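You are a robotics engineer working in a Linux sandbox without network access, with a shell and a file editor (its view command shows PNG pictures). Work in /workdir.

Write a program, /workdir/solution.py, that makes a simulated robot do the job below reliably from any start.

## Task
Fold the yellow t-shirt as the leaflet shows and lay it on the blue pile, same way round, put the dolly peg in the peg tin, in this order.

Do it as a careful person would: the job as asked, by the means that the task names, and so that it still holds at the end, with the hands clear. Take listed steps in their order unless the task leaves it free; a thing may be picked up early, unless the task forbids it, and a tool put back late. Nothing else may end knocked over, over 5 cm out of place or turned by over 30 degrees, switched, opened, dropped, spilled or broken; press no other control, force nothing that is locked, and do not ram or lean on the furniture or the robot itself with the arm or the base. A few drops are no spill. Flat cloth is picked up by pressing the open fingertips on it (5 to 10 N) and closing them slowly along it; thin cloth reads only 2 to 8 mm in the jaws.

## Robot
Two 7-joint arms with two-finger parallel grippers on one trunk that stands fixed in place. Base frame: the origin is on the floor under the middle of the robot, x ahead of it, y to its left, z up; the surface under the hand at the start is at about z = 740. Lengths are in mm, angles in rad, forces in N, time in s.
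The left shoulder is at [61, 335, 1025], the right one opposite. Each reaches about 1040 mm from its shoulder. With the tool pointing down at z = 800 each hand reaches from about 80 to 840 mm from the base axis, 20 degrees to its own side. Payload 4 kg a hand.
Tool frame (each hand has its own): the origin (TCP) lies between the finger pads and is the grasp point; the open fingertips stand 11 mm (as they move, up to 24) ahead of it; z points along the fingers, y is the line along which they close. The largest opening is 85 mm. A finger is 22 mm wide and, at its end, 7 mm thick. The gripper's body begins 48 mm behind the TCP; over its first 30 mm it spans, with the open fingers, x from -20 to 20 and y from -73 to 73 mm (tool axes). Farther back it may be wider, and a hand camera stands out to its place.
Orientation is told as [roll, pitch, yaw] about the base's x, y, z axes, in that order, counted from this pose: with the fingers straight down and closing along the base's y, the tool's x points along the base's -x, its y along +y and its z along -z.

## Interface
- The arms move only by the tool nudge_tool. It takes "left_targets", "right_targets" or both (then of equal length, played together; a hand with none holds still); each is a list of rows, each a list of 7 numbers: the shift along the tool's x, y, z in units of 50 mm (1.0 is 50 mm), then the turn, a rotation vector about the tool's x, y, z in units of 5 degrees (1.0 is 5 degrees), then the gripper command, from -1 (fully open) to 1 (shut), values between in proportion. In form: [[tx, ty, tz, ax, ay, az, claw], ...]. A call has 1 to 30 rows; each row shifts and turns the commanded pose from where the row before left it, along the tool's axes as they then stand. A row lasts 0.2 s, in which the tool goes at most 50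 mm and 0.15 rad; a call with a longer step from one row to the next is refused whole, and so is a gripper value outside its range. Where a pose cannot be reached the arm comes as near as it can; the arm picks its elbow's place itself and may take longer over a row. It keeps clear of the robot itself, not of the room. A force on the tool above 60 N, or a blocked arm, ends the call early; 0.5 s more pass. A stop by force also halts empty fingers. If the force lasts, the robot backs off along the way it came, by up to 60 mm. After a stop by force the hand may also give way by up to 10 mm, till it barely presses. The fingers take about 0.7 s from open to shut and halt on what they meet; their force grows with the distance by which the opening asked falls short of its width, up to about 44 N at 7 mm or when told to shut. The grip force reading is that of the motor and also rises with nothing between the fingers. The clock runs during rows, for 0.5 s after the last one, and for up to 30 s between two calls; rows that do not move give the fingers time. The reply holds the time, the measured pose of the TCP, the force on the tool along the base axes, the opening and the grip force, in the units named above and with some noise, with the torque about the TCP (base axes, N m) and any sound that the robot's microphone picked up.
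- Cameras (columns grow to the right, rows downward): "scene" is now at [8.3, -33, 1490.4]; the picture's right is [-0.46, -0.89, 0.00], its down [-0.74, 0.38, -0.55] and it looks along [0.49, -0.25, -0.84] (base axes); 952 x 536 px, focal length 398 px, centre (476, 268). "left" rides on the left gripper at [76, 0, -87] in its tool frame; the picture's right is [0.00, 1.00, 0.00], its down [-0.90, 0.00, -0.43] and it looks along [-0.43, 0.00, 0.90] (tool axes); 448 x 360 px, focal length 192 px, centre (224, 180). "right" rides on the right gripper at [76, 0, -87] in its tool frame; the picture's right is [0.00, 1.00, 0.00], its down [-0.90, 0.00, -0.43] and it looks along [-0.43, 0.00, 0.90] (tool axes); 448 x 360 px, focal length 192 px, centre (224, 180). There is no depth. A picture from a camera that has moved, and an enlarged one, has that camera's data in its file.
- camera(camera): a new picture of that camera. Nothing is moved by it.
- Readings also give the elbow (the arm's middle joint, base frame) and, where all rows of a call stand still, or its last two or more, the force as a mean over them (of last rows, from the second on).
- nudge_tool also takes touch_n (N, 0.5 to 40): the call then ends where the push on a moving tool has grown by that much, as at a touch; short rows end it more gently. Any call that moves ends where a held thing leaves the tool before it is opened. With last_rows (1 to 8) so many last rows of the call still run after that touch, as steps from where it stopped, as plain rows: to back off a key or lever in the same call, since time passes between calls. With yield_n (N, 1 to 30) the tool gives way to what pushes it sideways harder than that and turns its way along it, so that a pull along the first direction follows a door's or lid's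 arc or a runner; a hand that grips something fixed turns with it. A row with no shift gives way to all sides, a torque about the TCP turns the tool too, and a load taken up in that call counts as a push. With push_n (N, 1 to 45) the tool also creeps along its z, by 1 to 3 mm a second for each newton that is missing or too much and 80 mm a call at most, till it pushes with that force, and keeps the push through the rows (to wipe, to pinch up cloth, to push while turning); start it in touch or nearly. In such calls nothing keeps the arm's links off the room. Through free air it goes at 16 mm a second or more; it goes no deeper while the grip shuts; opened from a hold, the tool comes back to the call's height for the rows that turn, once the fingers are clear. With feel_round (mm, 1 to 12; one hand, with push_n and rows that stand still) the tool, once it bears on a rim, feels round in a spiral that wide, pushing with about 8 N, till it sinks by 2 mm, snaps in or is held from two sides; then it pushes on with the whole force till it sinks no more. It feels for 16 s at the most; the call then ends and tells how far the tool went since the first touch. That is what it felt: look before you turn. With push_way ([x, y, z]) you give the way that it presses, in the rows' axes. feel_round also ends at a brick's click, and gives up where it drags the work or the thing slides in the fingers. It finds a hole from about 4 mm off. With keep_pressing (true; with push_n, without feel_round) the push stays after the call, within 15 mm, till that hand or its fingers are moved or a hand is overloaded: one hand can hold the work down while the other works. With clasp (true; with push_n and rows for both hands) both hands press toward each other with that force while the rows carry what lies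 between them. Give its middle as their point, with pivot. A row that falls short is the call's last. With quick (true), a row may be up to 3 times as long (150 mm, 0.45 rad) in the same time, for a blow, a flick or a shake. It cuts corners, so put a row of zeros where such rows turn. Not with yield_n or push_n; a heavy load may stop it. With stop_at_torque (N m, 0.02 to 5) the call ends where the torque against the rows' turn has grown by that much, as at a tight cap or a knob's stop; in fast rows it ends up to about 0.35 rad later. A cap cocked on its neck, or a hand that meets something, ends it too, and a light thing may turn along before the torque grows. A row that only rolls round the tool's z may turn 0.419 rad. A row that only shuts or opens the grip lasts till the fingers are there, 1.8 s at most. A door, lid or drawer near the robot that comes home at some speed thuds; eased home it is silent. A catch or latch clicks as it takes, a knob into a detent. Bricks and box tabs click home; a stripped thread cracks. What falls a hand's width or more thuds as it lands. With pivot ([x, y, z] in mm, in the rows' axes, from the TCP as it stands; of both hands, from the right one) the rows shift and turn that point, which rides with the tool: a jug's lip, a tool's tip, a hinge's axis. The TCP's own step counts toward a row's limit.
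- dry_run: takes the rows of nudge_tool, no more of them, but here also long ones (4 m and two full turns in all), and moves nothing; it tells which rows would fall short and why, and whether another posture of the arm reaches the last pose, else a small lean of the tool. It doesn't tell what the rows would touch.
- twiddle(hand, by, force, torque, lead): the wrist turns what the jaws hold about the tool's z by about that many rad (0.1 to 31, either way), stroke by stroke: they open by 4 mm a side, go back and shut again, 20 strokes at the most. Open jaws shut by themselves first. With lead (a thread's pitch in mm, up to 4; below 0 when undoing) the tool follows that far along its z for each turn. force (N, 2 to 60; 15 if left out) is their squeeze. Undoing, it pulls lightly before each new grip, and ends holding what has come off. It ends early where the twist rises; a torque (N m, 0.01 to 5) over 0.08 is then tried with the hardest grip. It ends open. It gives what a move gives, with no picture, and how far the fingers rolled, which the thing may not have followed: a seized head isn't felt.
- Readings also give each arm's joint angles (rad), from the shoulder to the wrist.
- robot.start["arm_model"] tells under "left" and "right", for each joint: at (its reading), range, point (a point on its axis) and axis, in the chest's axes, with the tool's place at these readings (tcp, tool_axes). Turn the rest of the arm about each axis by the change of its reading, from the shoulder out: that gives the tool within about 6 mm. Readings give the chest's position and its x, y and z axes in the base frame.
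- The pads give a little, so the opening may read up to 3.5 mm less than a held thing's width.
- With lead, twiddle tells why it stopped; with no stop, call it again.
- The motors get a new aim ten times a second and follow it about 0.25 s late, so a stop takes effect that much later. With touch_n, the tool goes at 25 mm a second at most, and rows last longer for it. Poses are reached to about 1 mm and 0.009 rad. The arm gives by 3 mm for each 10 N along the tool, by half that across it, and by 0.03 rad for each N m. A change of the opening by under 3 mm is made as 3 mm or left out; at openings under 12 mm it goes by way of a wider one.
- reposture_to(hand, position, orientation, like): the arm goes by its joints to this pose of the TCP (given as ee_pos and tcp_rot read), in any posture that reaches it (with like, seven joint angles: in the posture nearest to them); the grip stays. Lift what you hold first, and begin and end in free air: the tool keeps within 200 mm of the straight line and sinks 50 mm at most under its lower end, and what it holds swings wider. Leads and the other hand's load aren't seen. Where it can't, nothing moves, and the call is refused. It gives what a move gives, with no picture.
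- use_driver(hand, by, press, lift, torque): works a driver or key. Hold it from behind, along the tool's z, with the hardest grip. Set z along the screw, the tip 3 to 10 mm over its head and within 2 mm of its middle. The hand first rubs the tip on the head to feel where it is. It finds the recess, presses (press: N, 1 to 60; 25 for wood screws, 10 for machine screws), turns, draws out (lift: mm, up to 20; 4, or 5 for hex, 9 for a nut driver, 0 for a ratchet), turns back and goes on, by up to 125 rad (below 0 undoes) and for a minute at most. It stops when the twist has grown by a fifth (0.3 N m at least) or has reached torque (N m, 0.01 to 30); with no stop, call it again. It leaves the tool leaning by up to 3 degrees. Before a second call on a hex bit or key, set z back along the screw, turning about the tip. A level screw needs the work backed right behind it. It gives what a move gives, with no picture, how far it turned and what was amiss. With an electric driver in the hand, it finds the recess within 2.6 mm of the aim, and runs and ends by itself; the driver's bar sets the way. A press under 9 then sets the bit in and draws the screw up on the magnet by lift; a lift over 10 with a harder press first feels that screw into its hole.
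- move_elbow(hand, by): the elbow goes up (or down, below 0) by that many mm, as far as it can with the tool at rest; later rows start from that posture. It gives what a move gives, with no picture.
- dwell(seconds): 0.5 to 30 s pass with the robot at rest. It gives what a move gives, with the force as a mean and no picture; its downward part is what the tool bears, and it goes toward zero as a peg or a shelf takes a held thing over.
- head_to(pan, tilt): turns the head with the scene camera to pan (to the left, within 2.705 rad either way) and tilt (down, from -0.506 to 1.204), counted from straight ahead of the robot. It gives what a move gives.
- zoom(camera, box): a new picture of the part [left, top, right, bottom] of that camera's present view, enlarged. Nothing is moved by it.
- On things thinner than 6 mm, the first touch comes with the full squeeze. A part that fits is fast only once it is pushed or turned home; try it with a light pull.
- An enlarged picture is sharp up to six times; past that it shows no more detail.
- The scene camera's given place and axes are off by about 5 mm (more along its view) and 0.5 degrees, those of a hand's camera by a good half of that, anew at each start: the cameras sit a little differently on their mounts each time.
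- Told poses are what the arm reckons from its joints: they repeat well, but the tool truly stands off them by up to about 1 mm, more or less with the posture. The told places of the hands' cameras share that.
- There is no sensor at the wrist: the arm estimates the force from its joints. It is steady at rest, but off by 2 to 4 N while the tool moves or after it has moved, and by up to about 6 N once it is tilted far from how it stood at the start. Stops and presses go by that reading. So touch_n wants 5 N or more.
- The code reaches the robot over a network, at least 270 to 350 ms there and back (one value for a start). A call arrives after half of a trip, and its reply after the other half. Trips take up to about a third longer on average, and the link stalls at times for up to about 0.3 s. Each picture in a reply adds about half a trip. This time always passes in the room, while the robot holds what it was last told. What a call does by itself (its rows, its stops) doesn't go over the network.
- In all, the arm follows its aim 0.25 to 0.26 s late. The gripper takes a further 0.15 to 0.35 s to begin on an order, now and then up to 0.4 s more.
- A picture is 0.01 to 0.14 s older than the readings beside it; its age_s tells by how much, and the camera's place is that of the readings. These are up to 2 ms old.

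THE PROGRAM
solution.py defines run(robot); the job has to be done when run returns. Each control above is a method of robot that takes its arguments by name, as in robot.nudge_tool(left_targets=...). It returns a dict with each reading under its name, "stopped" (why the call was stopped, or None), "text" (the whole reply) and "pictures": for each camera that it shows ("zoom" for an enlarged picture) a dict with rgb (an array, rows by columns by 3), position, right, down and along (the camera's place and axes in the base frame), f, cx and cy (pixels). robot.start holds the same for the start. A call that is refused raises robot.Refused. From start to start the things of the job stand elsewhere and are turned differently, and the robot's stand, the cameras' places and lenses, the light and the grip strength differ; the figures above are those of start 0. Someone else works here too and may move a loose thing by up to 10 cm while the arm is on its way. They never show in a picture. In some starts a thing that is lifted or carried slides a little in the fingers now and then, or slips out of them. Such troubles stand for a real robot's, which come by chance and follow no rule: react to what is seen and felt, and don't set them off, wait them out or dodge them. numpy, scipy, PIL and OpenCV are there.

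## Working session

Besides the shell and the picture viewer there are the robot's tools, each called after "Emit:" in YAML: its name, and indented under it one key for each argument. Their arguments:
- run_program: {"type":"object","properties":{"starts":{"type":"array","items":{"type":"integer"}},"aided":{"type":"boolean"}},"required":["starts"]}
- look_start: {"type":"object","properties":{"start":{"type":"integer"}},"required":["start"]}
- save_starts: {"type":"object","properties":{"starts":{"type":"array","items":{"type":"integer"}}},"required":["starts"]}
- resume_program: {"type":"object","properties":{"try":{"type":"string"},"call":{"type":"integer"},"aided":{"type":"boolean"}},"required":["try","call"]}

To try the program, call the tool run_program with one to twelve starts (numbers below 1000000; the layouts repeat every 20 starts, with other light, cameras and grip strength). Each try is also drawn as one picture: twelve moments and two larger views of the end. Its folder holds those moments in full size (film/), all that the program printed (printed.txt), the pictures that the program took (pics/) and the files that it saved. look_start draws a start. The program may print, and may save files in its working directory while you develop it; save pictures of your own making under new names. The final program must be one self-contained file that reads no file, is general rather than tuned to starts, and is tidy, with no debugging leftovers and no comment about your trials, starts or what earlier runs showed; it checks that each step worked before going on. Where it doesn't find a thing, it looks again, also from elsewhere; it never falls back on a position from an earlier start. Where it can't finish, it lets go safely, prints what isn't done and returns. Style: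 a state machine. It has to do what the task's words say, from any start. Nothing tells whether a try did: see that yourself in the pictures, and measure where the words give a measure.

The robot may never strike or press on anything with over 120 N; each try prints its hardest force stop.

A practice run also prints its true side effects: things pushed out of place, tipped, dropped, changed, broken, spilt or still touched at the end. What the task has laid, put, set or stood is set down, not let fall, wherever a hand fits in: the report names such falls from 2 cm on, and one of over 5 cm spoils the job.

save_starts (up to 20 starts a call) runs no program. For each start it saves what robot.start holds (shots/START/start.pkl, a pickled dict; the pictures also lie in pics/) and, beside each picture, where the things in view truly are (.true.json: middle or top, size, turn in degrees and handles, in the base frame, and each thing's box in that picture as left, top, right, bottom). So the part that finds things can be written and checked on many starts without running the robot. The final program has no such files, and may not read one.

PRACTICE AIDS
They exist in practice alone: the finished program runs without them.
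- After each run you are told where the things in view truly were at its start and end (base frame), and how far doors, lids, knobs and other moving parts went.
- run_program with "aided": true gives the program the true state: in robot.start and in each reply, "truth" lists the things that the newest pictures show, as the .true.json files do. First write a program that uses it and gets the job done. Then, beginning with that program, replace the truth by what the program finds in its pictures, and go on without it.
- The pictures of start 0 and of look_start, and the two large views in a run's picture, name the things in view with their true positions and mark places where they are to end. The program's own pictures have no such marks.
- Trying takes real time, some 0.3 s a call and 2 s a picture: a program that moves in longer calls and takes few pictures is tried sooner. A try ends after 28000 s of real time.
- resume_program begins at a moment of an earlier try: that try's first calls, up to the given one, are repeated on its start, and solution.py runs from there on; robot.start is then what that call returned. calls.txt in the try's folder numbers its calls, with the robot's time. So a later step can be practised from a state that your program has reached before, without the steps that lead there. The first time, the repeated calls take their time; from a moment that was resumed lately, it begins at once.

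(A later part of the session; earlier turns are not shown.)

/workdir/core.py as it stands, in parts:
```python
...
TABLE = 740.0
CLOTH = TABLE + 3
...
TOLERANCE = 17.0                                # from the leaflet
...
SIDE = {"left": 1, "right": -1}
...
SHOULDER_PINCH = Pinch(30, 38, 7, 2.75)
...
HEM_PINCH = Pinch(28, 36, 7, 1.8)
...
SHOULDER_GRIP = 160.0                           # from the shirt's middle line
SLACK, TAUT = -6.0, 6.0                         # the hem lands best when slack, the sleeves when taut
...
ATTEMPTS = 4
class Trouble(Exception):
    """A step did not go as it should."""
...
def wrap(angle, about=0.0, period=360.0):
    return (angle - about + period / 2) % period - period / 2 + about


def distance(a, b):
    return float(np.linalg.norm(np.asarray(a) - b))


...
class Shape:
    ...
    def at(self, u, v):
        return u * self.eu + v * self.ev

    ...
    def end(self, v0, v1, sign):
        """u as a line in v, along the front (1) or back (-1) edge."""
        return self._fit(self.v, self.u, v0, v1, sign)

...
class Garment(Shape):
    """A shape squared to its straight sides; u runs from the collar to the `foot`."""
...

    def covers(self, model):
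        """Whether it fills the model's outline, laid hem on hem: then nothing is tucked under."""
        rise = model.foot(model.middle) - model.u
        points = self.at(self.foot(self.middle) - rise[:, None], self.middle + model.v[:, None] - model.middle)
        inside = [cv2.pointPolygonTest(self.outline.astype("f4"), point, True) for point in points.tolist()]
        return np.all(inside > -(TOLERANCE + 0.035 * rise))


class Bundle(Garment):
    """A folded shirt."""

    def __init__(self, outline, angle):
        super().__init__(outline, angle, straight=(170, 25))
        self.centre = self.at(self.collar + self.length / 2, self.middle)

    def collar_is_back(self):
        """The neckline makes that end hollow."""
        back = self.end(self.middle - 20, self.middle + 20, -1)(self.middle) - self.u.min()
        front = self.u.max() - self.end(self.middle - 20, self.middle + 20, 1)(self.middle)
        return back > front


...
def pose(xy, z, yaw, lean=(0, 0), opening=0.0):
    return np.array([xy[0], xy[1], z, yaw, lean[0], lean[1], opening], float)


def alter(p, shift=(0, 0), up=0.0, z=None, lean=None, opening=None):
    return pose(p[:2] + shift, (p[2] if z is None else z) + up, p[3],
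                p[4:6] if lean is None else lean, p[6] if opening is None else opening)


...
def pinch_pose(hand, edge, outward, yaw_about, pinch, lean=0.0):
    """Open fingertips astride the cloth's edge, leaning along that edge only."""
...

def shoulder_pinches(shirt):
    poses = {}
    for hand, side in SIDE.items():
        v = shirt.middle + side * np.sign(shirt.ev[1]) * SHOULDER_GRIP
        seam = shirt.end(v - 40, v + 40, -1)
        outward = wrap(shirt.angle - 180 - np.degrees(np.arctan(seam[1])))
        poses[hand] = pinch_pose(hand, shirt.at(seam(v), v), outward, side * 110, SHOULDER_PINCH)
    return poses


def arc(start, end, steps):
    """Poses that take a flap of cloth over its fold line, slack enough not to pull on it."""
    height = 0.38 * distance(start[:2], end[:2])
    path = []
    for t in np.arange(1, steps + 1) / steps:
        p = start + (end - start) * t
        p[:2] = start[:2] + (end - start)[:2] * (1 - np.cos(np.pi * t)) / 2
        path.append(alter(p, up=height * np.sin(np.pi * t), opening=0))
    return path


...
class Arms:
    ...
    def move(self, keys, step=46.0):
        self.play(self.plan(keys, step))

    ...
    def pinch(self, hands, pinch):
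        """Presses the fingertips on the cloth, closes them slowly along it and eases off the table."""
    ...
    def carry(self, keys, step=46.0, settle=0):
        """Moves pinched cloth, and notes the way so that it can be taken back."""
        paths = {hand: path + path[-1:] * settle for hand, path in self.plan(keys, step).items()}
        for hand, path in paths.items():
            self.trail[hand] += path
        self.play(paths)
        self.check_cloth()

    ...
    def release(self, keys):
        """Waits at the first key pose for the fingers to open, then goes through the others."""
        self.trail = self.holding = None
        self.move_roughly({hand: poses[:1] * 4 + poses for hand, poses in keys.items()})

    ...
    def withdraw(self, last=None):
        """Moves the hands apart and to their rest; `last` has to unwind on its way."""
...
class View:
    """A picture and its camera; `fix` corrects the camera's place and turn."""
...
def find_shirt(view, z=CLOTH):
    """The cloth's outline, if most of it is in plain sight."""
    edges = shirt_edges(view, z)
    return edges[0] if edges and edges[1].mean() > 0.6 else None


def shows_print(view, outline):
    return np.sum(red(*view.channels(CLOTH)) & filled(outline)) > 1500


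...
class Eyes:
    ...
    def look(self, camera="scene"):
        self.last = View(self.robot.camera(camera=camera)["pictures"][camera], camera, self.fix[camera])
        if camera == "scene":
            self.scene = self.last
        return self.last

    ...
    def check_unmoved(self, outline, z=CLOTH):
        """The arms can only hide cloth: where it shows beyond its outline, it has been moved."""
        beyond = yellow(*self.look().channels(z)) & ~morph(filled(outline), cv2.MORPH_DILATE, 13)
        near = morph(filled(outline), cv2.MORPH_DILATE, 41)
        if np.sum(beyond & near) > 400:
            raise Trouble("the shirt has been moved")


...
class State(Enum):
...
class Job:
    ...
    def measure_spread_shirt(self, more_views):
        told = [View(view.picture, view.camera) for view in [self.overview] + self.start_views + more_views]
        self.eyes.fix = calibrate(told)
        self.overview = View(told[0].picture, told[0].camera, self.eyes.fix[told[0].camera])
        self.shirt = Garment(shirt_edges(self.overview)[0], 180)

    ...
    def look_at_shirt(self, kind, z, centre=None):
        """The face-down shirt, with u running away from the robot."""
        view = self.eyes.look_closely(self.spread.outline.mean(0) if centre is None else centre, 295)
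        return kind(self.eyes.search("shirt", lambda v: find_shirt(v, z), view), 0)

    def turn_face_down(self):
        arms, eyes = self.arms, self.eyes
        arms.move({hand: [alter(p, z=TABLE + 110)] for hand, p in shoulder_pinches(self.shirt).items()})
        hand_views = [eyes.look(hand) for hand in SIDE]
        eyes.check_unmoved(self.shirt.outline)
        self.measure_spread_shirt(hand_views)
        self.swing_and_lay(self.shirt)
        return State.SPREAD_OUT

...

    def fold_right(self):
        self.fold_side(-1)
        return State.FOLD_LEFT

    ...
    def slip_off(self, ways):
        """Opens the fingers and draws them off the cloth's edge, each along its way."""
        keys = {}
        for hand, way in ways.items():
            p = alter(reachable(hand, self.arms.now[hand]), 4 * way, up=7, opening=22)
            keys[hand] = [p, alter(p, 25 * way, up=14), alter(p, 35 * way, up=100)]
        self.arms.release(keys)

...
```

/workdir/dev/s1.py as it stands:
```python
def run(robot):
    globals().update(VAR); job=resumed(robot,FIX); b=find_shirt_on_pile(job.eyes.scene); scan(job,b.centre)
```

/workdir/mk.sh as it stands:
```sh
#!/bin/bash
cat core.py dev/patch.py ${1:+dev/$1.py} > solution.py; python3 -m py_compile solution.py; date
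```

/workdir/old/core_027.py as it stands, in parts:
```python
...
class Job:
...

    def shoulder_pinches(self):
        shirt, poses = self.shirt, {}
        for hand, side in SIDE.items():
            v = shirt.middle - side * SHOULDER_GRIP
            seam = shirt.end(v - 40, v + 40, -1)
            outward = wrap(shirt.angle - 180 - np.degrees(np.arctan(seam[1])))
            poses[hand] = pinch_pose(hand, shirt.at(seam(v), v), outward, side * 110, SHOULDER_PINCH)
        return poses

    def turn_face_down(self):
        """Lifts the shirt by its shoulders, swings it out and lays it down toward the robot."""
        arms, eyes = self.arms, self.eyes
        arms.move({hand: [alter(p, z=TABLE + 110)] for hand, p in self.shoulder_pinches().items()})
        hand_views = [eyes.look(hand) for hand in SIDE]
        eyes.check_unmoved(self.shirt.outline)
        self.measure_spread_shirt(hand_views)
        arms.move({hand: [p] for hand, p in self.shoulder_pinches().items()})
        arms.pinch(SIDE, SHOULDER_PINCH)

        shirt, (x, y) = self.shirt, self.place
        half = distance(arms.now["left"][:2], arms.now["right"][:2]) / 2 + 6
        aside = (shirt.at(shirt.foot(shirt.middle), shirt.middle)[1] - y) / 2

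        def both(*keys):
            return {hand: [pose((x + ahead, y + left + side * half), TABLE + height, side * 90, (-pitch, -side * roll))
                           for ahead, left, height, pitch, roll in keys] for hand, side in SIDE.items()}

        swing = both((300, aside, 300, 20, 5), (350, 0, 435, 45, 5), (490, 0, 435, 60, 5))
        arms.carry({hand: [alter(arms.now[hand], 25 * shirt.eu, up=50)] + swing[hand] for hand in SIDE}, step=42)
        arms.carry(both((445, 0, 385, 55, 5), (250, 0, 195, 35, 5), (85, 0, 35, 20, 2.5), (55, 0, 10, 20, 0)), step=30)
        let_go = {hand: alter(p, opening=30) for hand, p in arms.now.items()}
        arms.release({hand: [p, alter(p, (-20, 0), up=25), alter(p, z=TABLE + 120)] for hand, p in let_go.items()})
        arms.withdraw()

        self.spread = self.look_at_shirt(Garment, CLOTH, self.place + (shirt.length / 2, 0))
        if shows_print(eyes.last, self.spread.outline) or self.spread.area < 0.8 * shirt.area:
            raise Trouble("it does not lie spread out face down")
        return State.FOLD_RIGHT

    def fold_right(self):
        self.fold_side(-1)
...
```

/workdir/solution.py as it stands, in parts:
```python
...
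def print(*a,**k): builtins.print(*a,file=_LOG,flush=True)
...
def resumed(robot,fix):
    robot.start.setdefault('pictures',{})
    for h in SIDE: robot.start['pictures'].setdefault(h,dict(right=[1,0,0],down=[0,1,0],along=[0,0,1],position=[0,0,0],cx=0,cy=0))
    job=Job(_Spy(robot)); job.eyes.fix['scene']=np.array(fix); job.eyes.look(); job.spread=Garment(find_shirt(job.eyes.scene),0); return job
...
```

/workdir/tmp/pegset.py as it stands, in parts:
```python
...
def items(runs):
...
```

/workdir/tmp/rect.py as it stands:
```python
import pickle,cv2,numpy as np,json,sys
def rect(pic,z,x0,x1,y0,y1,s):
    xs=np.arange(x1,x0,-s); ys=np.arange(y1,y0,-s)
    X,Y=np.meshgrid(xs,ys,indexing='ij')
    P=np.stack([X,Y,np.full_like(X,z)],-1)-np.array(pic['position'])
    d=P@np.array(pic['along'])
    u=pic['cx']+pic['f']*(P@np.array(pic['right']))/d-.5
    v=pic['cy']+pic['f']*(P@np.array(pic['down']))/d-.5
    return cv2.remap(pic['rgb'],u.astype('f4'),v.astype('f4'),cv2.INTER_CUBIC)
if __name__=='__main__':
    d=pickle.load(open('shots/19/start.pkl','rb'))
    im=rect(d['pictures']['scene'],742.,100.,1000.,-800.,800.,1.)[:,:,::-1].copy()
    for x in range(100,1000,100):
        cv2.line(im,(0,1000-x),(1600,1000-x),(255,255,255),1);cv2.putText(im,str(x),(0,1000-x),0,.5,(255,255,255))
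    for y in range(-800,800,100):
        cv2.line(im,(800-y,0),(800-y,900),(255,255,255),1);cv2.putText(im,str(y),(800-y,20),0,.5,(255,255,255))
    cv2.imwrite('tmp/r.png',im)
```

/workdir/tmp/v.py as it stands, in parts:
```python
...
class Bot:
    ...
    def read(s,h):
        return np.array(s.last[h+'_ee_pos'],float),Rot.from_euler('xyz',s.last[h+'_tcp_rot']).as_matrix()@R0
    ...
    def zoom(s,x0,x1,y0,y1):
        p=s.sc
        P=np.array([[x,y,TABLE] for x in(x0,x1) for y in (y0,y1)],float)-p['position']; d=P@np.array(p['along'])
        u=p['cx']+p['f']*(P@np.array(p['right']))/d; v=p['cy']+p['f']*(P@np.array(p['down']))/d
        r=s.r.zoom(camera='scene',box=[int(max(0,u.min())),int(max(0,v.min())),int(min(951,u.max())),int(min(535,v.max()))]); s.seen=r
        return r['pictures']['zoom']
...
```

Emit:
run_program:
  starts: [223,221,237,227,230,238,235,228,232,236,239,241]
  aided: true

```text
start 223: the program ran to its end; ended at 50 s after 20 calls; force stops 0; side effects: none; picture: runs/055_start223/film.png
truly, at the start (base frame, mm): yellow t-shirt middle [578.0, -29.0, 742.0], its own corners (two of the hem, then the upper outer ends) [[349.0, 140.0, 742.0], [345.0, -193.0, 742.0], [690.0, -283.0, 743.0], [696.0, 222.0, 743.0]], the middle of its top edge [781.0, -32.0, 742.0], 100% lying open; dolly peg middle [383.0, 363.0, 748.0], turned -162.0 degrees; peg tin top [665.0, -500.0, 744.0], turned -90.0 degrees; folded blue t-shirt middle [459.0, -515.0, 771.0], turned -86.0 degrees; peg tin middle [665.0, -500.0, 757.0], turned -90.0 degrees; folded blue t-shirt middle [460.0, -509.0, 750.0], turned -88.0 degrees; leaflet middle [918.0, -257.0, 873.0], turned -88.0 degrees
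truly, at the end (base frame, mm): yellow t-shirt middle [534.0, -4.0, 743.0], its own corners (two of the hem, then the upper outer ends) [[756.0, 167.0, 742.0], [765.0, -160.0, 742.0], [428.0, -254.0, 746.0], [420.0, 240.0, 744.0]], the middle of its top edge [340.0, -11.0, 742.0], 100% lying open; dolly peg middle [383.0, 363.0, 748.0], turned -162.0 degrees; peg tin top [665.0, -500.0, 744.0], turned -90.0 degrees; folded blue t-shirt middle [459.0, -515.0, 771.0], turned -86.0 degrees; folded blue t-shirt middle [460.0, -509.0, 750.0], turned -88.0 degrees; peg tin middle [665.0, -500.0, 757.0], turned -90.0 degrees

start 221: the program ran to its end; ended at 52 s after 20 calls; force stops 0; side effects: none; picture: runs/055_start221/film.png
truly, at the start (base frame, mm): yellow t-shirt middle [472.0, 58.0, 742.0], its own corners (two of the hem, then the upper outer ends) [[228.0, 205.0, 742.0], [255.0, -127.0, 742.0], [607.0, -184.0, 743.0], [565.0, 319.0, 743.0]], the middle of its top edge [674.0, 75.0, 742.0], 100% lying open; dolly peg middle [427.0, 313.0, 748.0], turned -19.0 degrees; peg tin top [565.0, -400.0, 744.0], turned -90.0 degrees; peg tin middle [565.0, -400.0, 757.0], turned -90.0 degrees; folded blue t-shirt middle [383.0, -426.0, 771.0], turned -89.0 degrees; folded blue t-shirt middle [382.0, -423.0, 750.0], turned -92.0 degrees; leaflet middle [805.0, -50.0, 873.0], turned -93.0 degrees
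truly, at the end (base frame, mm): yellow t-shirt middle [448.0, 8.0, 743.0], its own corners (two of the hem, then the upper outer ends) [[678.0, 168.0, 742.0], [670.0, -160.0, 744.0], [335.0, -236.0, 750.0], [341.0, 256.0, 749.0]], the middle of its top edge [257.0, 13.0, 742.0], 99% lying open; dolly peg middle [427.0, 313.0, 748.0], turned -19.0 degrees; peg tin top [565.0, -400.0, 744.0], turned -90.0 degrees; folded blue t-shirt middle [383.0, -426.0, 771.0], turned -89.0 degrees; folded blue t-shirt middle [382.0, -423.0, 750.0], turned -92.0 degrees; peg tin middle [565.0, -400.0, 757.0], turned -90.0 degrees

start 237: the program ran to its end; ended at 50 s after 20 calls; force stops 0; side effects: none; picture: runs/055_start237/film.png
truly, at the start (base frame, mm): yellow t-shirt middle [420.0, 73.0, 742.0], its own corners (two of the hem, then the upper outer ends) [[189.0, 240.0, 742.0], [188.0, -93.0, 742.0], [534.0, -180.0, 743.0], [536.0, 325.0, 743.0]], the middle of its top edge [623.0, 72.0, 742.0], 100% lying open; dolly peg middle [327.0, 361.0, 748.0], turned 110.0 degrees; peg tin top [565.0, -350.0, 744.0], turned -90.0 degrees; peg tin middle [565.0, -350.0, 757.0], turned -90.0 degrees; folded blue t-shirt middle [352.0, -393.0, 771.0], turned -94.0 degrees; folded blue t-shirt middle [350.0, -394.0, 750.0], turned -97.0 degrees; leaflet middle [824.0, 8.0, 873.0], turned -88.0 degrees
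truly, at the end (base frame, mm): yellow t-shirt middle [403.0, 7.0, 743.0], its own corners (two of the hem, then the upper outer ends) [[634.0, 165.0, 742.0], [625.0, -162.0, 742.0], [285.0, -235.0, 749.0], [298.0, 254.0, 748.0]], the middle of its top edge [217.0, 13.0, 742.0], 99% lying open; dolly peg middle [327.0, 361.0, 748.0], turned 110.0 degrees; peg tin top [565.0, -350.0, 744.0], turned -90.0 degrees; folded blue t-shirt middle [352.0, -393.0, 771.0], turned -94.0 degrees; folded blue t-shirt middle [350.0, -394.0, 750.0], turned -97.0 degrees; peg tin middle [565.0, -350.0, 757.0], turned -90.0 degrees

start 227: the program ran to its end; ended at 52 s after 20 calls; force stops 0; side effects: none; picture: runs/055_start227/film.png
truly, at the start (base frame, mm): yellow t-shirt middle [530.0, 25.0, 742.0], its own corners (two of the hem, then the upper outer ends) [[307.0, 202.0, 742.0], [291.0, -131.0, 742.0], [633.0, -233.0, 743.0], [657.0, 271.0, 743.0]], the middle of its top edge [733.0, 15.0, 742.0], 100% lying open; dolly peg middle [452.0, 417.0, 748.0], turned 168.0 degrees; peg tin top [615.0, -400.0, 744.0], turned -90.0 degrees; folded blue t-shirt middle [388.0, -339.0, 771.0], turned -93.0 degrees; folded blue t-shirt middle [387.0, -339.0, 750.0], turned -96.0 degrees; peg tin middle [615.0, -400.0, 757.0], turned -90.0 degrees; leaflet middle [862.0, -151.0, 873.0], turned -86.0 degrees
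truly, at the end (base frame, mm): yellow t-shirt middle [494.0, 34.0, 743.0], its own corners (two of the hem, then the upper outer ends) [[724.0, 189.0, 747.0], [715.0, -134.0, 747.0], [383.0, -209.0, 746.0], [387.0, 283.0, 747.0]], the middle of its top edge [300.0, 38.0, 742.0], 100% lying open; dolly peg middle [452.0, 417.0, 748.0], turned 168.0 degrees; peg tin top [615.0, -400.0, 744.0], turned -90.0 degrees; folded blue t-shirt middle [388.0, -339.0, 771.0], turned -93.0 degrees; folded blue t-shirt middle [387.0, -339.0, 750.0], turned -96.0 degrees; peg tin middle [615.0, -400.0, 757.0], turned -90.0 degrees

start 230: the program ran to its end; ended at 52 s after 20 calls; force stops 0; side effects: none; picture: runs/055_start230/film.png
truly, at the start (base frame, mm): yellow t-shirt middle [544.0, 108.0, 742.0], its own corners (two of the hem, then the upper outer ends) [[321.0, 287.0, 742.0], [304.0, -46.0, 742.0], [646.0, -149.0, 743.0], [672.0, 355.0, 743.0]], the middle of its top edge [747.0, 98.0, 742.0], 100% lying open; dolly peg middle [463.0, 516.0, 748.0], turned 80.0 degrees; peg tin top [665.0, -350.0, 744.0], turned -90.0 degrees; folded blue t-shirt middle [437.0, -332.0, 771.0], turned -89.0 degrees; folded blue t-shirt middle [436.0, -329.0, 750.0], turned -92.0 degrees; peg tin middle [665.0, -350.0, 757.0], turned -90.0 degrees
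truly, at the end (base frame, mm): yellow t-shirt middle [507.0, 27.0, 743.0], its own corners (two of the hem, then the upper outer ends) [[729.0, 199.0, 742.0], [738.0, -129.0, 742.0], [404.0, -221.0, 745.0], [391.0, 270.0, 747.0]], the middle of its top edge [315.0, 18.0, 742.0], 100% lying open; dolly peg middle [463.0, 516.0, 748.0], turned 80.0 degrees; peg tin top [665.0, -350.0, 744.0], turned -90.0 degrees; folded blue t-shirt middle [437.0, -332.0, 771.0], turned -89.0 degrees; folded blue t-shirt middle [436.0, -329.0, 750.0], turned -92.0 degrees; peg tin middle [665.0, -350.0, 757.0], turned -90.0 degrees

start 238: the program ran to its end; ended at 50 s after 20 calls; force stops 0; side effects: none; picture: runs/055_start238/film.png
truly, at the start (base frame, mm): yellow t-shirt middle [497.0, -7.0, 742.0], its own corners (two of the hem, then the upper outer ends) [[266.0, 159.0, 742.0], [266.0, -174.0, 742.0], [612.0, -260.0, 743.0], [612.0, 245.0, 743.0]], the middle of its top edge [700.0, -7.0, 742.0], 100% lying open; dolly peg middle [459.0, 395.0, 748.0], turned -46.0 degrees; peg tin top [615.0, -400.0, 744.0], turned -90.0 degrees; folded blue t-shirt middle [380.0, -356.0, 771.0], turned -90.0 degrees; folded blue t-shirt middle [379.0, -354.0, 750.0], turned -93.0 degrees; peg tin middle [615.0, -400.0, 757.0], turned -90.0 degrees
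truly, at the end (base frame, mm): yellow t-shirt middle [472.0, 17.0, 743.0], its own corners (two of the hem, then the upper outer ends) [[701.0, 172.0, 742.0], [692.0, -151.0, 745.0], [359.0, -228.0, 746.0], [365.0, 266.0, 749.0]], the middle of its top edge [281.0, 22.0, 742.0], 100% lying open; dolly peg middle [459.0, 395.0, 748.0], turned -46.0 degrees; peg tin top [615.0, -400.0, 744.0], turned -90.0 degrees; folded blue t-shirt middle [380.0, -356.0, 771.0], turned -90.0 degrees; folded blue t-shirt middle [379.0, -354.0, 750.0], turned -93.0 degrees; peg tin middle [615.0, -400.0, 757.0], turned -90.0 degrees

start 235: the program ran to its end; ended at 59 s after 20 calls; force stops 0; side effects: none; picture: runs/055_start235/film.png
truly, at the start (base frame, mm): yellow t-shirt middle [466.0, 60.0, 742.0], its own corners (two of the hem, then the upper outer ends) [[235.0, 226.0, 742.0], [235.0, -107.0, 742.0], [581.0, -193.0, 743.0], [581.0, 312.0, 743.0]], the middle of its top edge [669.0, 60.0, 742.0], 100% lying open; dolly peg middle [367.0, 401.0, 748.0], turned -172.0 degrees; peg tin top [565.0, -350.0, 744.0], turned -90.0 degrees; folded blue t-shirt middle [367.0, -334.0, 771.0], turned -69.0 degrees; folded blue t-shirt middle [365.0, -330.0, 750.0], turned -72.0 degrees; peg tin middle [565.0, -350.0, 757.0], turned -90.0 degrees; leaflet middle [816.0, -55.0, 873.0], turned -91.0 degrees
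truly, at the end (base frame, mm): yellow t-shirt middle [445.0, 48.0, 743.0], its own corners (two of the hem, then the upper outer ends) [[670.0, 218.0, 742.0], [672.0, -113.0, 746.0], [342.0, -199.0, 749.0], [331.0, 294.0, 745.0]], the middle of its top edge [255.0, 42.0, 742.0], 100% lying open; dolly peg middle [367.0, 401.0, 748.0], turned -172.0 degrees; peg tin top [565.0, -350.0, 744.0], turned -90.0 degrees; folded blue t-shirt middle [367.0, -334.0, 771.0], turned -69.0 degrees; folded blue t-shirt middle [365.0, -330.0, 750.0], turned -72.0 degrees; peg tin middle [565.0, -350.0, 757.0], turned -90.0 degrees

start 228: the program ran to its end; ended at 53 s after 20 calls; force stops 0; side effects: none; picture: runs/055_start228/film.png
truly, at the start (base frame, mm): yellow t-shirt middle [439.0, 69.0, 742.0], its own corners (two of the hem, then the upper outer ends) [[212.0, 242.0, 742.0], [203.0, -91.0, 742.0], [547.0, -187.0, 743.0], [561.0, 318.0, 743.0]], the middle of its top edge [642.0, 63.0, 742.0], 100% lying open; dolly peg middle [435.0, 383.0, 748.0], turned -42.0 degrees; peg tin top [565.0, -350.0, 744.0], turned -90.0 degrees; peg tin middle [565.0, -350.0, 757.0], turned -90.0 degrees; folded blue t-shirt middle [378.0, -365.0, 771.0], turned -92.0 degrees; folded blue t-shirt middle [377.0, -363.0, 750.0], turned -94.0 degrees; leaflet middle [811.0, 17.0, 873.0], turned -89.0 degrees
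truly, at the end (base frame, mm): yellow t-shirt middle [424.0, 6.0, 743.0], its own corners (two of the hem, then the upper outer ends) [[656.0, 160.0, 749.0], [644.0, -165.0, 742.0], [304.0, -237.0, 744.0], [320.0, 256.0, 747.0]], the middle of its top edge [232.0, 14.0, 742.0], 100% lying open; dolly peg middle [435.0, 383.0, 748.0], turned -42.0 degrees; peg tin top [565.0, -350.0, 744.0], turned -90.0 degrees; folded blue t-shirt middle [378.0, -365.0, 771.0], turned -92.0 degrees; folded blue t-shirt middle [377.0, -363.0, 750.0], turned -94.0 degrees; peg tin middle [565.0, -350.0, 757.0], turned -90.0 degrees

start 232: the program ran to its end; ended at 52 s after 20 calls; force stops 0; side effects: none; picture: runs/055_start232/film.png
truly, at the start (base frame, mm): yellow t-shirt middle [436.0, -6.0, 742.0], its own corners (two of the hem, then the upper outer ends) [[206.0, 163.0, 742.0], [203.0, -170.0, 742.0], [548.0, -260.0, 743.0], [554.0, 245.0, 743.0]], the middle of its top edge [639.0, -8.0, 742.0], 100% lying open; dolly peg middle [317.0, 403.0, 748.0], turned 119.0 degrees; peg tin top [565.0, -400.0, 744.0], turned -90.0 degrees; folded blue t-shirt middle [334.0, -346.0, 771.0], turned -88.0 degrees; peg tin middle [565.0, -400.0, 757.0], turned -90.0 degrees; folded blue t-shirt middle [333.0, -342.0, 750.0], turned -90.0 degrees; leaflet middle [808.0, -13.0, 873.0], turned -89.0 degrees
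truly, at the end (base frame, mm): yellow t-shirt middle [417.0, 27.0, 743.0], its own corners (two of the hem, then the upper outer ends) [[648.0, 185.0, 742.0], [637.0, -143.0, 745.0], [305.0, -216.0, 747.0], [307.0, 276.0, 747.0]], the middle of its top edge [229.0, 33.0, 742.0], 99% lying open; dolly peg middle [317.0, 403.0, 748.0], turned 119.0 degrees; peg tin top [565.0, -400.0, 744.0], turned -90.0 degrees; folded blue t-shirt middle [334.0, -346.0, 771.0], turned -88.0 degrees; folded blue t-shirt middle [333.0, -342.0, 750.0], turned -90.0 degrees; peg tin middle [565.0, -400.0, 757.0], turned -90.0 degrees

start 236: the program ran to its end; ended at 47 s after 20 calls; force stops 0; side effects: none; picture: runs/055_start236/film.png
truly, at the start (base frame, mm): yellow t-shirt middle [458.0, -29.0, 742.0], its own corners (two of the hem, then the upper outer ends) [[220.0, 128.0, 742.0], [234.0, -205.0, 742.0], [583.0, -276.0, 743.0], [562.0, 228.0, 743.0]], the middle of its top edge [661.0, -21.0, 742.0], 100% lying open; dolly peg middle [391.0, 320.0, 748.0], turned 38.0 degrees; peg tin top [565.0, -450.0, 744.0], turned -90.0 degrees; folded blue t-shirt middle [366.0, -467.0, 771.0], turned -101.0 degrees; peg tin middle [565.0, -450.0, 757.0], turned -90.0 degrees; leaflet middle [802.0, -50.0, 873.0], turned -89.0 degrees; folded blue t-shirt middle [365.0, -467.0, 750.0], turned -104.0 degrees
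truly, at the end (base frame, mm): yellow t-shirt middle [439.0, 6.0, 743.0], its own corners (two of the hem, then the upper outer ends) [[668.0, 166.0, 742.0], [662.0, -162.0, 744.0], [325.0, -238.0, 748.0], [339.0, 251.0, 744.0]], the middle of its top edge [246.0, 11.0, 742.0], 100% lying open; dolly peg middle [391.0, 320.0, 748.0], turned 38.0 degrees; peg tin top [565.0, -450.0, 744.0], turned -90.0 degrees; folded blue t-shirt middle [366.0, -467.0, 771.0], turned -101.0 degrees; folded blue t-shirt middle [365.0, -467.0, 750.0], turned -104.0 degrees; peg tin middle [565.0, -450.0, 757.0], turned -90.0 degrees

start 239: the program ran to its end; ended at 55 s after 20 calls; force stops 0; side effects: none; picture: runs/055_start239/film.png
truly, at the start (base frame, mm): yellow t-shirt middle [483.0, 37.0, 742.0], its own corners (two of the hem, then the upper outer ends) [[252.0, 203.0, 742.0], [252.0, -130.0, 742.0], [598.0, -216.0, 743.0], [598.0, 289.0, 743.0]], the middle of its top edge [686.0, 37.0, 742.0], 100% lying open; dolly peg middle [495.0, 409.0, 748.0], turned 167.0 degrees; peg tin top [615.0, -400.0, 744.0], turned -90.0 degrees; folded blue t-shirt middle [388.0, -406.0, 771.0], turned -88.0 degrees; peg tin middle [615.0, -400.0, 757.0], turned -90.0 degrees; folded blue t-shirt middle [386.0, -402.0, 750.0], turned -91.0 degrees
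truly, at the end (base frame, mm): yellow t-shirt middle [455.0, 0.0, 743.0], its own corners (two of the hem, then the upper outer ends) [[682.0, 158.0, 750.0], [679.0, -164.0, 742.0], [346.0, -247.0, 746.0], [348.0, 246.0, 752.0]], the middle of its top edge [264.0, 1.0, 742.0], 99% lying open; dolly peg middle [495.0, 409.0, 748.0], turned 167.0 degrees; peg tin top [615.0, -400.0, 744.0], turned -90.0 degrees; folded blue t-shirt middle [388.0, -406.0, 771.0], turned -88.0 degrees; folded blue t-shirt middle [386.0, -402.0, 750.0], turned -91.0 degrees; peg tin middle [615.0, -400.0, 757.0], turned -90.0 degrees

start 241: the program ran to its end; ended at 55 s after 20 calls; force stops 0; side effects: none; picture: runs/055_start241/film.png
truly, at the start (base frame, mm): yellow t-shirt middle [472.0, 59.0, 742.0], its own corners (two of the hem, then the upper outer ends) [[227.0, 205.0, 742.0], [255.0, -127.0, 742.0], [608.0, -183.0, 743.0], [565.0, 320.0, 743.0]], the middle of its top edge [674.0, 75.0, 742.0], 100% lying open; dolly peg middle [427.0, 313.0, 748.0], turned -19.0 degrees; peg tin top [565.0, -400.0, 744.0], turned -90.0 degrees; leaflet middle [805.0, -50.0, 873.0], turned -93.0 degrees; folded blue t-shirt middle [383.0, -426.0, 771.0], turned -89.0 degrees; folded blue t-shirt middle [382.0, -423.0, 750.0], turned -92.0 degrees; peg tin middle [565.0, -400.0, 757.0], turned -90.0 degrees
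truly, at the end (base frame, mm): yellow t-shirt middle [449.0, 5.0, 743.0], its own corners (two of the hem, then the upper outer ends) [[679.0, 154.0, 744.0], [673.0, -161.0, 745.0], [336.0, -241.0, 748.0], [342.0, 254.0, 748.0]], the middle of its top edge [257.0, 9.0, 742.0], 100% lying open; dolly peg middle [427.0, 313.0, 748.0], turned -19.0 degrees; peg tin top [565.0, -400.0, 744.0], turned -90.0 degrees; folded blue t-shirt middle [383.0, -426.0, 771.0], turned -89.0 degrees; folded blue t-shirt middle [382.0, -423.0, 750.0], turned -92.0 degrees; peg tin middle [565.0, -400.0, 757.0], turned -90.0 degrees
```

```bash
cd /workdir; python3 tmp/lo.py 055 | cut -d'|' -f2 | paste <(ls -d runs/055*) -; python3 tmp/top.py 055 1900 1.8 i=0
```

```text
runs/055_start221	
runs/055_start223	
runs/055_start227	
runs/055_start228	
runs/055_start230	
runs/055_start232	
runs/055_start235	
runs/055_start236	
runs/055_start237	
runs/055_start238	
runs/055_start239	
runs/055_start241	Traceback (most recent call last):
  File "/workdir/tmp/lo.py", line 17, in <module>
    try: model=Garment(find_shirt(View(load(s0[1]),'scene')),180); assert model.area>140000 and model.length>420 and int(run[:3].replace('?','9').replace('[','9'))<28
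                                                                          ^^^^^^^^^^^^^^^^^^^^^^^^^^^^^^^^^^^^^^^^^^^^^^^^^^^^^^^^^^^^^^^^^^^^^^^^^^^^^^^^^^^^^^^^^^^^
AssertionError

During handling of the above exception, another exception occurred:

Traceback (most recent call last):
  File "/workdir/tmp/lo.py", line 18, in <module>
    except Exception as e: model=last
                                 ^^^^
NameError: name 'last' is not defined. Did you mean: 'list'?
```

View /workdir/tmp/a.png

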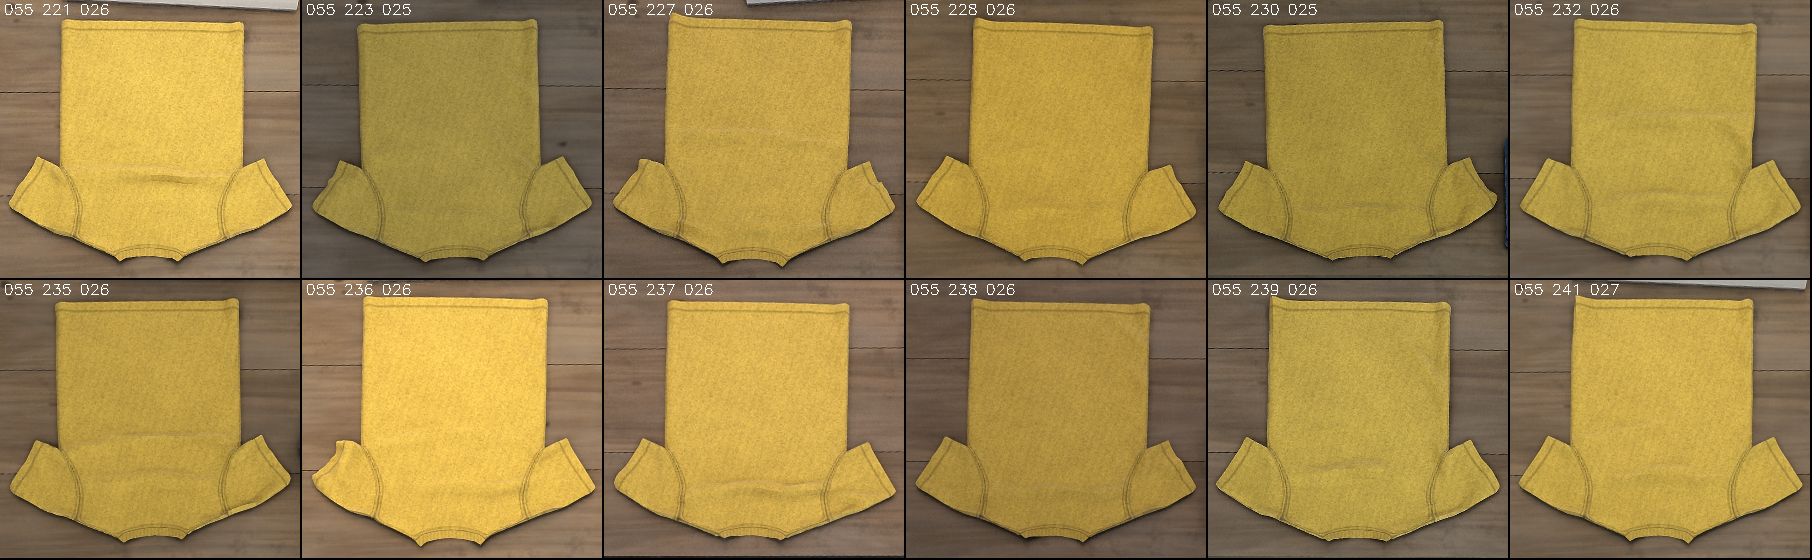

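```bash
cd /workdir && python3 - <<'E'
s=open('core.py').read()
def rep(a,b):
    global s
    assert s.count(a)==1,(s.count(a),a); s=s.replace(a,b)
a=s.index('    def covers(self, model):'); b=s.index('class Bundle(Garment):')
s=s[:a]+'''    def corner_gap(self, side):
        """How far the cloth stays from the point where its side and its foot would meet."""
        v = self.edge[side](self.foot(self.middle))
        return np.linalg.norm(self.outline - self.at(self.foot(v), v), axis=1).min()


'''+s[b:]
a=s.index('def shoulder_pinches(shirt):'); b=s.index('def arc(start, end, steps):')
s=s[:a]+s[b:]
a=s.index('    def turn_face_down(self):'); b=s.index('    def fold_right(self):')
s=s[:a]+'''    def shoulder_pinches(self):
        shirt, poses = self.shirt, {}
        for hand, side in SIDE.items():
            v = shirt.middle - side * SHOULDER_GRIP
            seam = shirt.end(v - 40, v + 40, -1)
            outward = wrap(shirt.angle - 180 - np.degrees(np.arctan(seam[1])))
            poses[hand] = pinch_pose(hand, shirt.at(seam(v), v), outward, side * 110, SHOULDER_PINCH)
        return poses

    def turn_face_down(self):
        """Lifts the shirt by its shoulders, swings it out and lays it down toward the robot."""
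        arms, eyes = self.arms, self.eyes
        arms.move({hand: [alter(p, z=TABLE + 110)] for hand, p in self.shoulder_pinches().items()})
        hand_views = [eyes.look(hand) for hand in SIDE]
        eyes.check_unmoved(self.shirt.outline)
        self.measure_spread_shirt(hand_views)
        arms.move({hand: [p] for hand, p in self.shoulder_pinches().items()})
        arms.pinch(SIDE, SHOULDER_PINCH)

        shirt, (x, y) = self.shirt, self.place
        half = distance(arms.now["left"][:2], arms.now["right"][:2]) / 2
        aside = (shirt.at(shirt.foot(shirt.middle), shirt.middle)[1] - y) / 2

        def both(*keys):
            return {hand: [pose((x + ahead, y + left + side * (half + pull)), TABLE + height, side * 90,
                                (-pitch, -side * roll)) for ahead, left, height, pitch, roll, pull in keys]
                    for hand, side in SIDE.items()}

        swing = both((300, aside, 300, 20, 5, 0), (350, 0, 435, 45, 5, SLACK), (490, 0, 435, 60, 5, SLACK))
        arms.carry({hand: [alter(arms.now[hand], 25 * shirt.eu, up=50)] + swing[hand] for hand in SIDE}, step=42)
        arms.carry(both((445, 0, 385, 55, 5, SLACK), (355, 0, 297, 46, 5, SLACK), (250, 0, 195, 35, 5, TAUT),
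                        (85, 0, 35, 20, 2.5, TAUT), (55, 0, 10, 20, 0, TAUT)), step=30)
        let_go = {hand: alter(p, opening=30) for hand, p in arms.now.items()}
        arms.release({hand: [p, alter(p, (-20, 0), up=25), alter(p, z=TABLE + 120)] for hand, p in let_go.items()})
        arms.withdraw()
        return State.SPREAD_OUT

    def spread_out(self):
        shirt = self.spread = self.look_at_shirt(Garment, CLOTH, self.place + (self.shirt.length / 2, 0))
        if shows_print(self.eyes.last, shirt.outline):
            return State.SURVEY
        if shirt.area < 0.8 * self.shirt.area:
            raise Trouble("it lies crumpled")
        hand = max(SIDE, key=lambda hand: shirt.corner_gap(SIDE[hand]))
        if shirt.corner_gap(SIDE[hand]) < TOLERANCE or self.visits[State.SPREAD_OUT] == ATTEMPTS:
            return State.FOLD_RIGHT
        self.free_corner(hand)
        return State.SPREAD_OUT

    def free_corner(self, hand):
        """Lifts the hem beside a corner that is tucked under, so that the corner drops out."""
        arms, shirt, side = self.arms, self.spread, SIDE[hand]
        v = shirt.middle + side * (shirt.half - 55)
        p = pinch_pose(hand, shirt.at(shirt.foot(v), v), shirt.angle, side * 90, HEM_PINCH)
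        arms.move({hand: [alter(p, z=TABLE + 70)]})
        self.eyes.check_unmoved(shirt.outline)
        arms.move({hand: [p]})
        arms.pinch([hand], HEM_PINCH)
        raised = alter(p, -20 * shirt.eu - side * 15 * shirt.ev, up=100, opening=0)
        laid = alter(p, 5 * shirt.eu, up=6, opening=0)
        arms.carry({hand: [raised, raised, laid]}, step=25)
        self.slip_off({hand: shirt.eu})
        arms.withdraw()

'''+s[b:]
open('core.py','w').write(s)
E
cat > dev/e3.py <<'E'
def run(robot):
    job=resumed(robot,FIX); job.shirt=job.spread; job.place=job.spread.at(job.spread.collar,job.spread.middle)
    for i in range(3):
        job.visits[State.SPREAD_OUT]+=1
        st=job.spread_out(); print('GAPS',job.spread.corner_gap(1),job.spread.corner_gap(-1),st)
        if st is not State.SPREAD_OUT: break
    job.look_at_shirt(Garment,CLOTH)
E
./mk.sh e3; echo "FIX=[2.427, -9.351, 5.407, -0.725, -0.381, 0.297]" >> solution.py; sed -n 15,21p runs/027_start8303/calls.txt; sed -n 15,22p runs/027_start301/calls.txt
python3 - <<'E'
import sys,glob,json,cv2,numpy as np
sys.path.insert(0,'/workdir')
from core import *
def load(f):
    p=json.load(open(f[:-4]+'.json')); p['rgb']=cv2.imread(f)[...,::-1].copy(); return p
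o=[]
for d in sorted(glob.glob('runs/02[567]_*')+glob.glob('runs/04[0-9]_*')+glob.glob('runs/05[45]_*')):
    z=sorted(glob.glob(d+'/pics/*zoom.png')); s=Garment(find_shirt(View(load(z[0]),'scene')),0)
    o.append((round(max(s.corner_gap(1),s.corner_gap(-1))),d[5:]))
print(sorted(o)[::-1][:14])
E
```

```text
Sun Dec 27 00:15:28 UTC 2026
15 40.0 s nudge_tool
16 42.6 s nudge_tool
17 44.1 s nudge_tool
18 48.3 s reposture_to
19 52.6 s reposture_to
20 53.0 s zoom
21 53.7 s zoom
15 39.0 s nudge_tool
16 42.6 s nudge_tool
17 44.0 s nudge_tool
18 49.4 s reposture_to
19 54.8 s reposture_to
20 55.2 s zoom
21 55.9 s zoom
22 60.2 s nudge_tool
[(28, '027_start8303'), (21, '027_start301'), (17, '044_start8303'), (13, '045_start301'), (10, '026_start189'), (9, '049_start301'), (9, '026_start199'), (7, '054_start207'), (7, '046_start7317'), (7, '027_start6313'), (6, '042_start7317'), (6, '041_start301'), (6, '040_start8303'), (6, '027_start4310')]
```

Emit:
resume_program:
  try: "027_start8303"
  call: 19
  aided: true

```text
start 8303: the program ran to its end; ended at 78 s after 14 calls; force stops 0; side effects: none; picture: runs/056_start8303/film.png
truly, at the start (base frame, mm): yellow t-shirt middle [578.0, -29.0, 742.0], its own corners (two of the hem, then the upper outer ends) [[349.0, 140.0, 742.0], [345.0, -193.0, 742.0], [690.0, -283.0, 743.0], [696.0, 222.0, 743.0]], the middle of its top edge [781.0, -32.0, 742.0], 100% lying open; dolly peg middle [383.0, 363.0, 748.0], turned -163.0 degrees; peg tin top [665.0, -500.0, 744.0], turned -90.0 degrees; folded blue t-shirt middle [459.0, -515.0, 771.0], turned -86.0 degrees; folded blue t-shirt middle [460.0, -509.0, 750.0], turned -88.0 degrees; peg tin middle [665.0, -500.0, 757.0], turned -90.0 degrees
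truly, at the end (base frame, mm): yellow t-shirt middle [533.0, -7.0, 744.0], its own corners (two of the hem, then the upper outer ends) [[747.0, 154.0, 742.0], [753.0, -133.0, 754.0], [444.0, -255.0, 750.0], [417.0, 232.0, 753.0]], the middle of its top edge [340.0, -17.0, 742.0], 96% lying open; dolly peg middle [383.0, 363.0, 748.0], turned -163.0 degrees; peg tin top [665.0, -500.0, 744.0], turned -90.0 degrees; folded blue t-shirt middle [459.0, -515.0, 771.0], turned -86.0 degrees; folded blue t-shirt middle [460.0, -509.0, 750.0], turned -88.0 degrees; peg tin middle [665.0, -500.0, 757.0], turned -90.0 degrees
```

```bash
cd /workdir; grep -h "GAPS\|TEXT\|Error" runs/056*/log.txt runs/056*/printed.txt | cut -c1-200; python3 tmp/top.py 056 1900 1.3
```

```text
GAPS 0.8874885864679083 26.640810324510998 State.SPREAD_OUT
GAPS 5.819713464898968 8.55720683887644 State.FOLD_RIGHT
```

View /workdir/tmp/a.png

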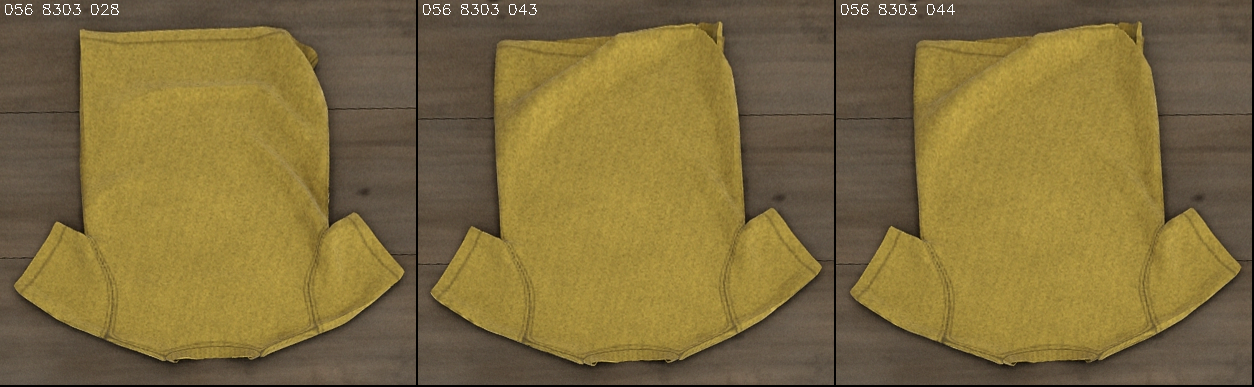

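```bash
cd /workdir && python3 - <<'E'
s=open('core.py').read(); o=open('old/core_054.py').read()
def rep(a,b):
    global s
    assert s.count(a)==1,(s.count(a),a); s=s.replace(a,b)
rep('def arc(start, end, steps):',o[o.index('def shoulder_pinches(shirt):'):o.index('def arc(start, end, steps):')]+'def arc(start, end, steps):')
swing=s[s.index('        half = distance(arms.now["left"][:2]'):s.index('        return State.SPREAD_OUT\n\n    def spread_out')]
a=s.index('    def shoulder_pinches(self):'); b=s.index('    def fold_right(self):')
s=s[:a]+'''    def turn_face_down(self):
        arms, eyes = self.arms, self.eyes
        arms.move({hand: [alter(p, z=TABLE + 110)] for hand, p in shoulder_pinches(self.shirt).items()})
        hand_views = [eyes.look(hand) for hand in SIDE]
        eyes.check_unmoved(self.shirt.outline)
        self.measure_spread_shirt(hand_views)
        self.swing_and_lay(self.shirt)
        return State.SPREAD_OUT

    def spread_out(self):
        """Checks how the shirt lies, and lays it out once more if a corner is tucked under."""
        shirt = self.spread = self.look_at_shirt(Garment, CLOTH, self.place + (self.shirt.length / 2, 0))
        if shows_print(self.eyes.last, shirt.outline):
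            return State.SURVEY
        square = max(shirt.corner_gap(side) for side in SIDE.values()) < TOLERANCE
        if shirt.area > 0.85 * self.shirt.area and (square or self.visits[State.SPREAD_OUT] > 1):
            return State.FOLD_RIGHT
        self.arms.move({hand: [alter(p, z=TABLE + 110)] for hand, p in shoulder_pinches(shirt).items()})
        self.eyes.check_unmoved(shirt.outline)
        self.swing_and_lay(shirt)
        return State.SPREAD_OUT

    def swing_and_lay(self, shirt):
        """Lifts the shirt by its shoulders, swings it out and lays it down toward the robot."""
        arms, (x, y) = self.arms, self.place
        arms.move({hand: [p] for hand, p in shoulder_pinches(shirt).items()})
        arms.pinch(SIDE, SHOULDER_PINCH)
'''+swing+'\n'+s[b:]
open('core.py','w').write(s)
E
./mk.sh e3; echo "FIX=[2.427, -9.351, 5.407, -0.725, -0.381, 0.297]" >> solution.py; sed -i 's/job.place=job.spread.at(job.spread.collar,job.spread.middle)/job.place=np.array(PLACE)/' solution.py; echo "PLACE=[340.3,0]" >> solution.py; cp solution.py tmp/s1.py; sed 's/^FIX=.*/FIX=[-1.616, 5.262, 2.571, 0.51, -0.34, -0.022]/; s/^PLACE=.*/PLACE=[254.2,0]/' solution.py > tmp/s2.py
```

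```text
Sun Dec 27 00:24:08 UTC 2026
```

Emit:
resume_program:
  try: "027_start8303"
  call: 19
  aided: true

```text
start 8303: the program ran to its end; ended at 94 s after 15 calls; force stops 0; side effects: none; picture: runs/057_start8303/film.png
truly, at the start (base frame, mm): yellow t-shirt middle [578.0, -29.0, 742.0], its own corners (two of the hem, then the upper outer ends) [[349.0, 140.0, 742.0], [345.0, -193.0, 742.0], [690.0, -283.0, 743.0], [696.0, 222.0, 743.0]], the middle of its top edge [781.0, -32.0, 742.0], 100% lying open; dolly peg middle [383.0, 363.0, 748.0], turned -163.0 degrees; peg tin top [665.0, -500.0, 744.0], turned -90.0 degrees; folded blue t-shirt middle [459.0, -515.0, 771.0], turned -86.0 degrees; folded blue t-shirt middle [460.0, -509.0, 750.0], turned -88.0 degrees; peg tin middle [665.0, -500.0, 757.0], turned -90.0 degrees
truly, at the end (base frame, mm): yellow t-shirt middle [524.0, 1.0, 744.0], its own corners (two of the hem, then the upper outer ends) [[749.0, 149.0, 742.0], [733.0, -163.0, 742.0], [414.0, -243.0, 744.0], [440.0, 210.0, 741.0]], the middle of its top edge [333.0, 5.0, 742.0], 97% lying open; dolly peg middle [383.0, 363.0, 748.0], turned -163.0 degrees; peg tin top [665.0, -500.0, 744.0], turned -90.0 degrees; folded blue t-shirt middle [459.0, -515.0, 771.0], turned -86.0 degrees; folded blue t-shirt middle [460.0, -509.0, 750.0], turned -88.0 degrees; peg tin middle [665.0, -500.0, 757.0], turned -90.0 degrees
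```

```bash
cd /workdir && cp tmp/s2.py solution.py
```

```text
(no output)
```

Emit:
resume_program:
  try: "027_start301"
  call: 19
  aided: true

```text
start 301: the program ran to its end; ended at 94 s after 15 calls; force stops 0; side effects: none; picture: runs/058_start301/film.png
truly, at the start (base frame, mm): yellow t-shirt middle [472.0, 58.0, 742.0], its own corners (two of the hem, then the upper outer ends) [[228.0, 205.0, 742.0], [255.0, -127.0, 742.0], [607.0, -184.0, 743.0], [565.0, 319.0, 743.0]], the middle of its top edge [674.0, 75.0, 742.0], 100% lying open; dolly peg middle [427.0, 313.0, 748.0], turned -19.0 degrees; peg tin top [565.0, -400.0, 744.0], turned -90.0 degrees; peg tin middle [565.0, -400.0, 757.0], turned -90.0 degrees; folded blue t-shirt middle [383.0, -426.0, 771.0], turned -89.0 degrees; leaflet middle [805.0, -50.0, 873.0], turned -93.0 degrees; folded blue t-shirt middle [382.0, -423.0, 750.0], turned -92.0 degrees
truly, at the end (base frame, mm): yellow t-shirt middle [439.0, -8.0, 744.0], its own corners (two of the hem, then the upper outer ends) [[666.0, 148.0, 742.0], [658.0, -165.0, 752.0], [336.0, -244.0, 744.0], [336.0, 238.0, 741.0]], the middle of its top edge [246.0, -8.0, 742.0], 96% lying open; dolly peg middle [427.0, 313.0, 748.0], turned -19.0 degrees; peg tin top [565.0, -400.0, 744.0], turned -90.0 degrees; folded blue t-shirt middle [383.0, -426.0, 771.0], turned -89.0 degrees; folded blue t-shirt middle [382.0, -423.0, 750.0], turned -92.0 degrees; peg tin middle [565.0, -400.0, 757.0], turned -90.0 degrees
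```

```bash
cd /workdir; grep -h "GAPS\|TEXT\|Error" runs/05[78]*/log.txt runs/05[78]*/printed.txt | cut -c1-200; python3 tmp/top.py '05[78]' 1900 1.3 i=0,1
```

```text
GAPS 0.6425817787513775 27.543684198218294 State.SPREAD_OUT
GAPS 0.6337488647464455 7.786380527494438 State.FOLD_RIGHT
GAPS 0.8608407320657424 20.94342191503475 State.SPREAD_OUT
GAPS 1.3100861108502297 4.165014618014626 State.FOLD_RIGHT
```

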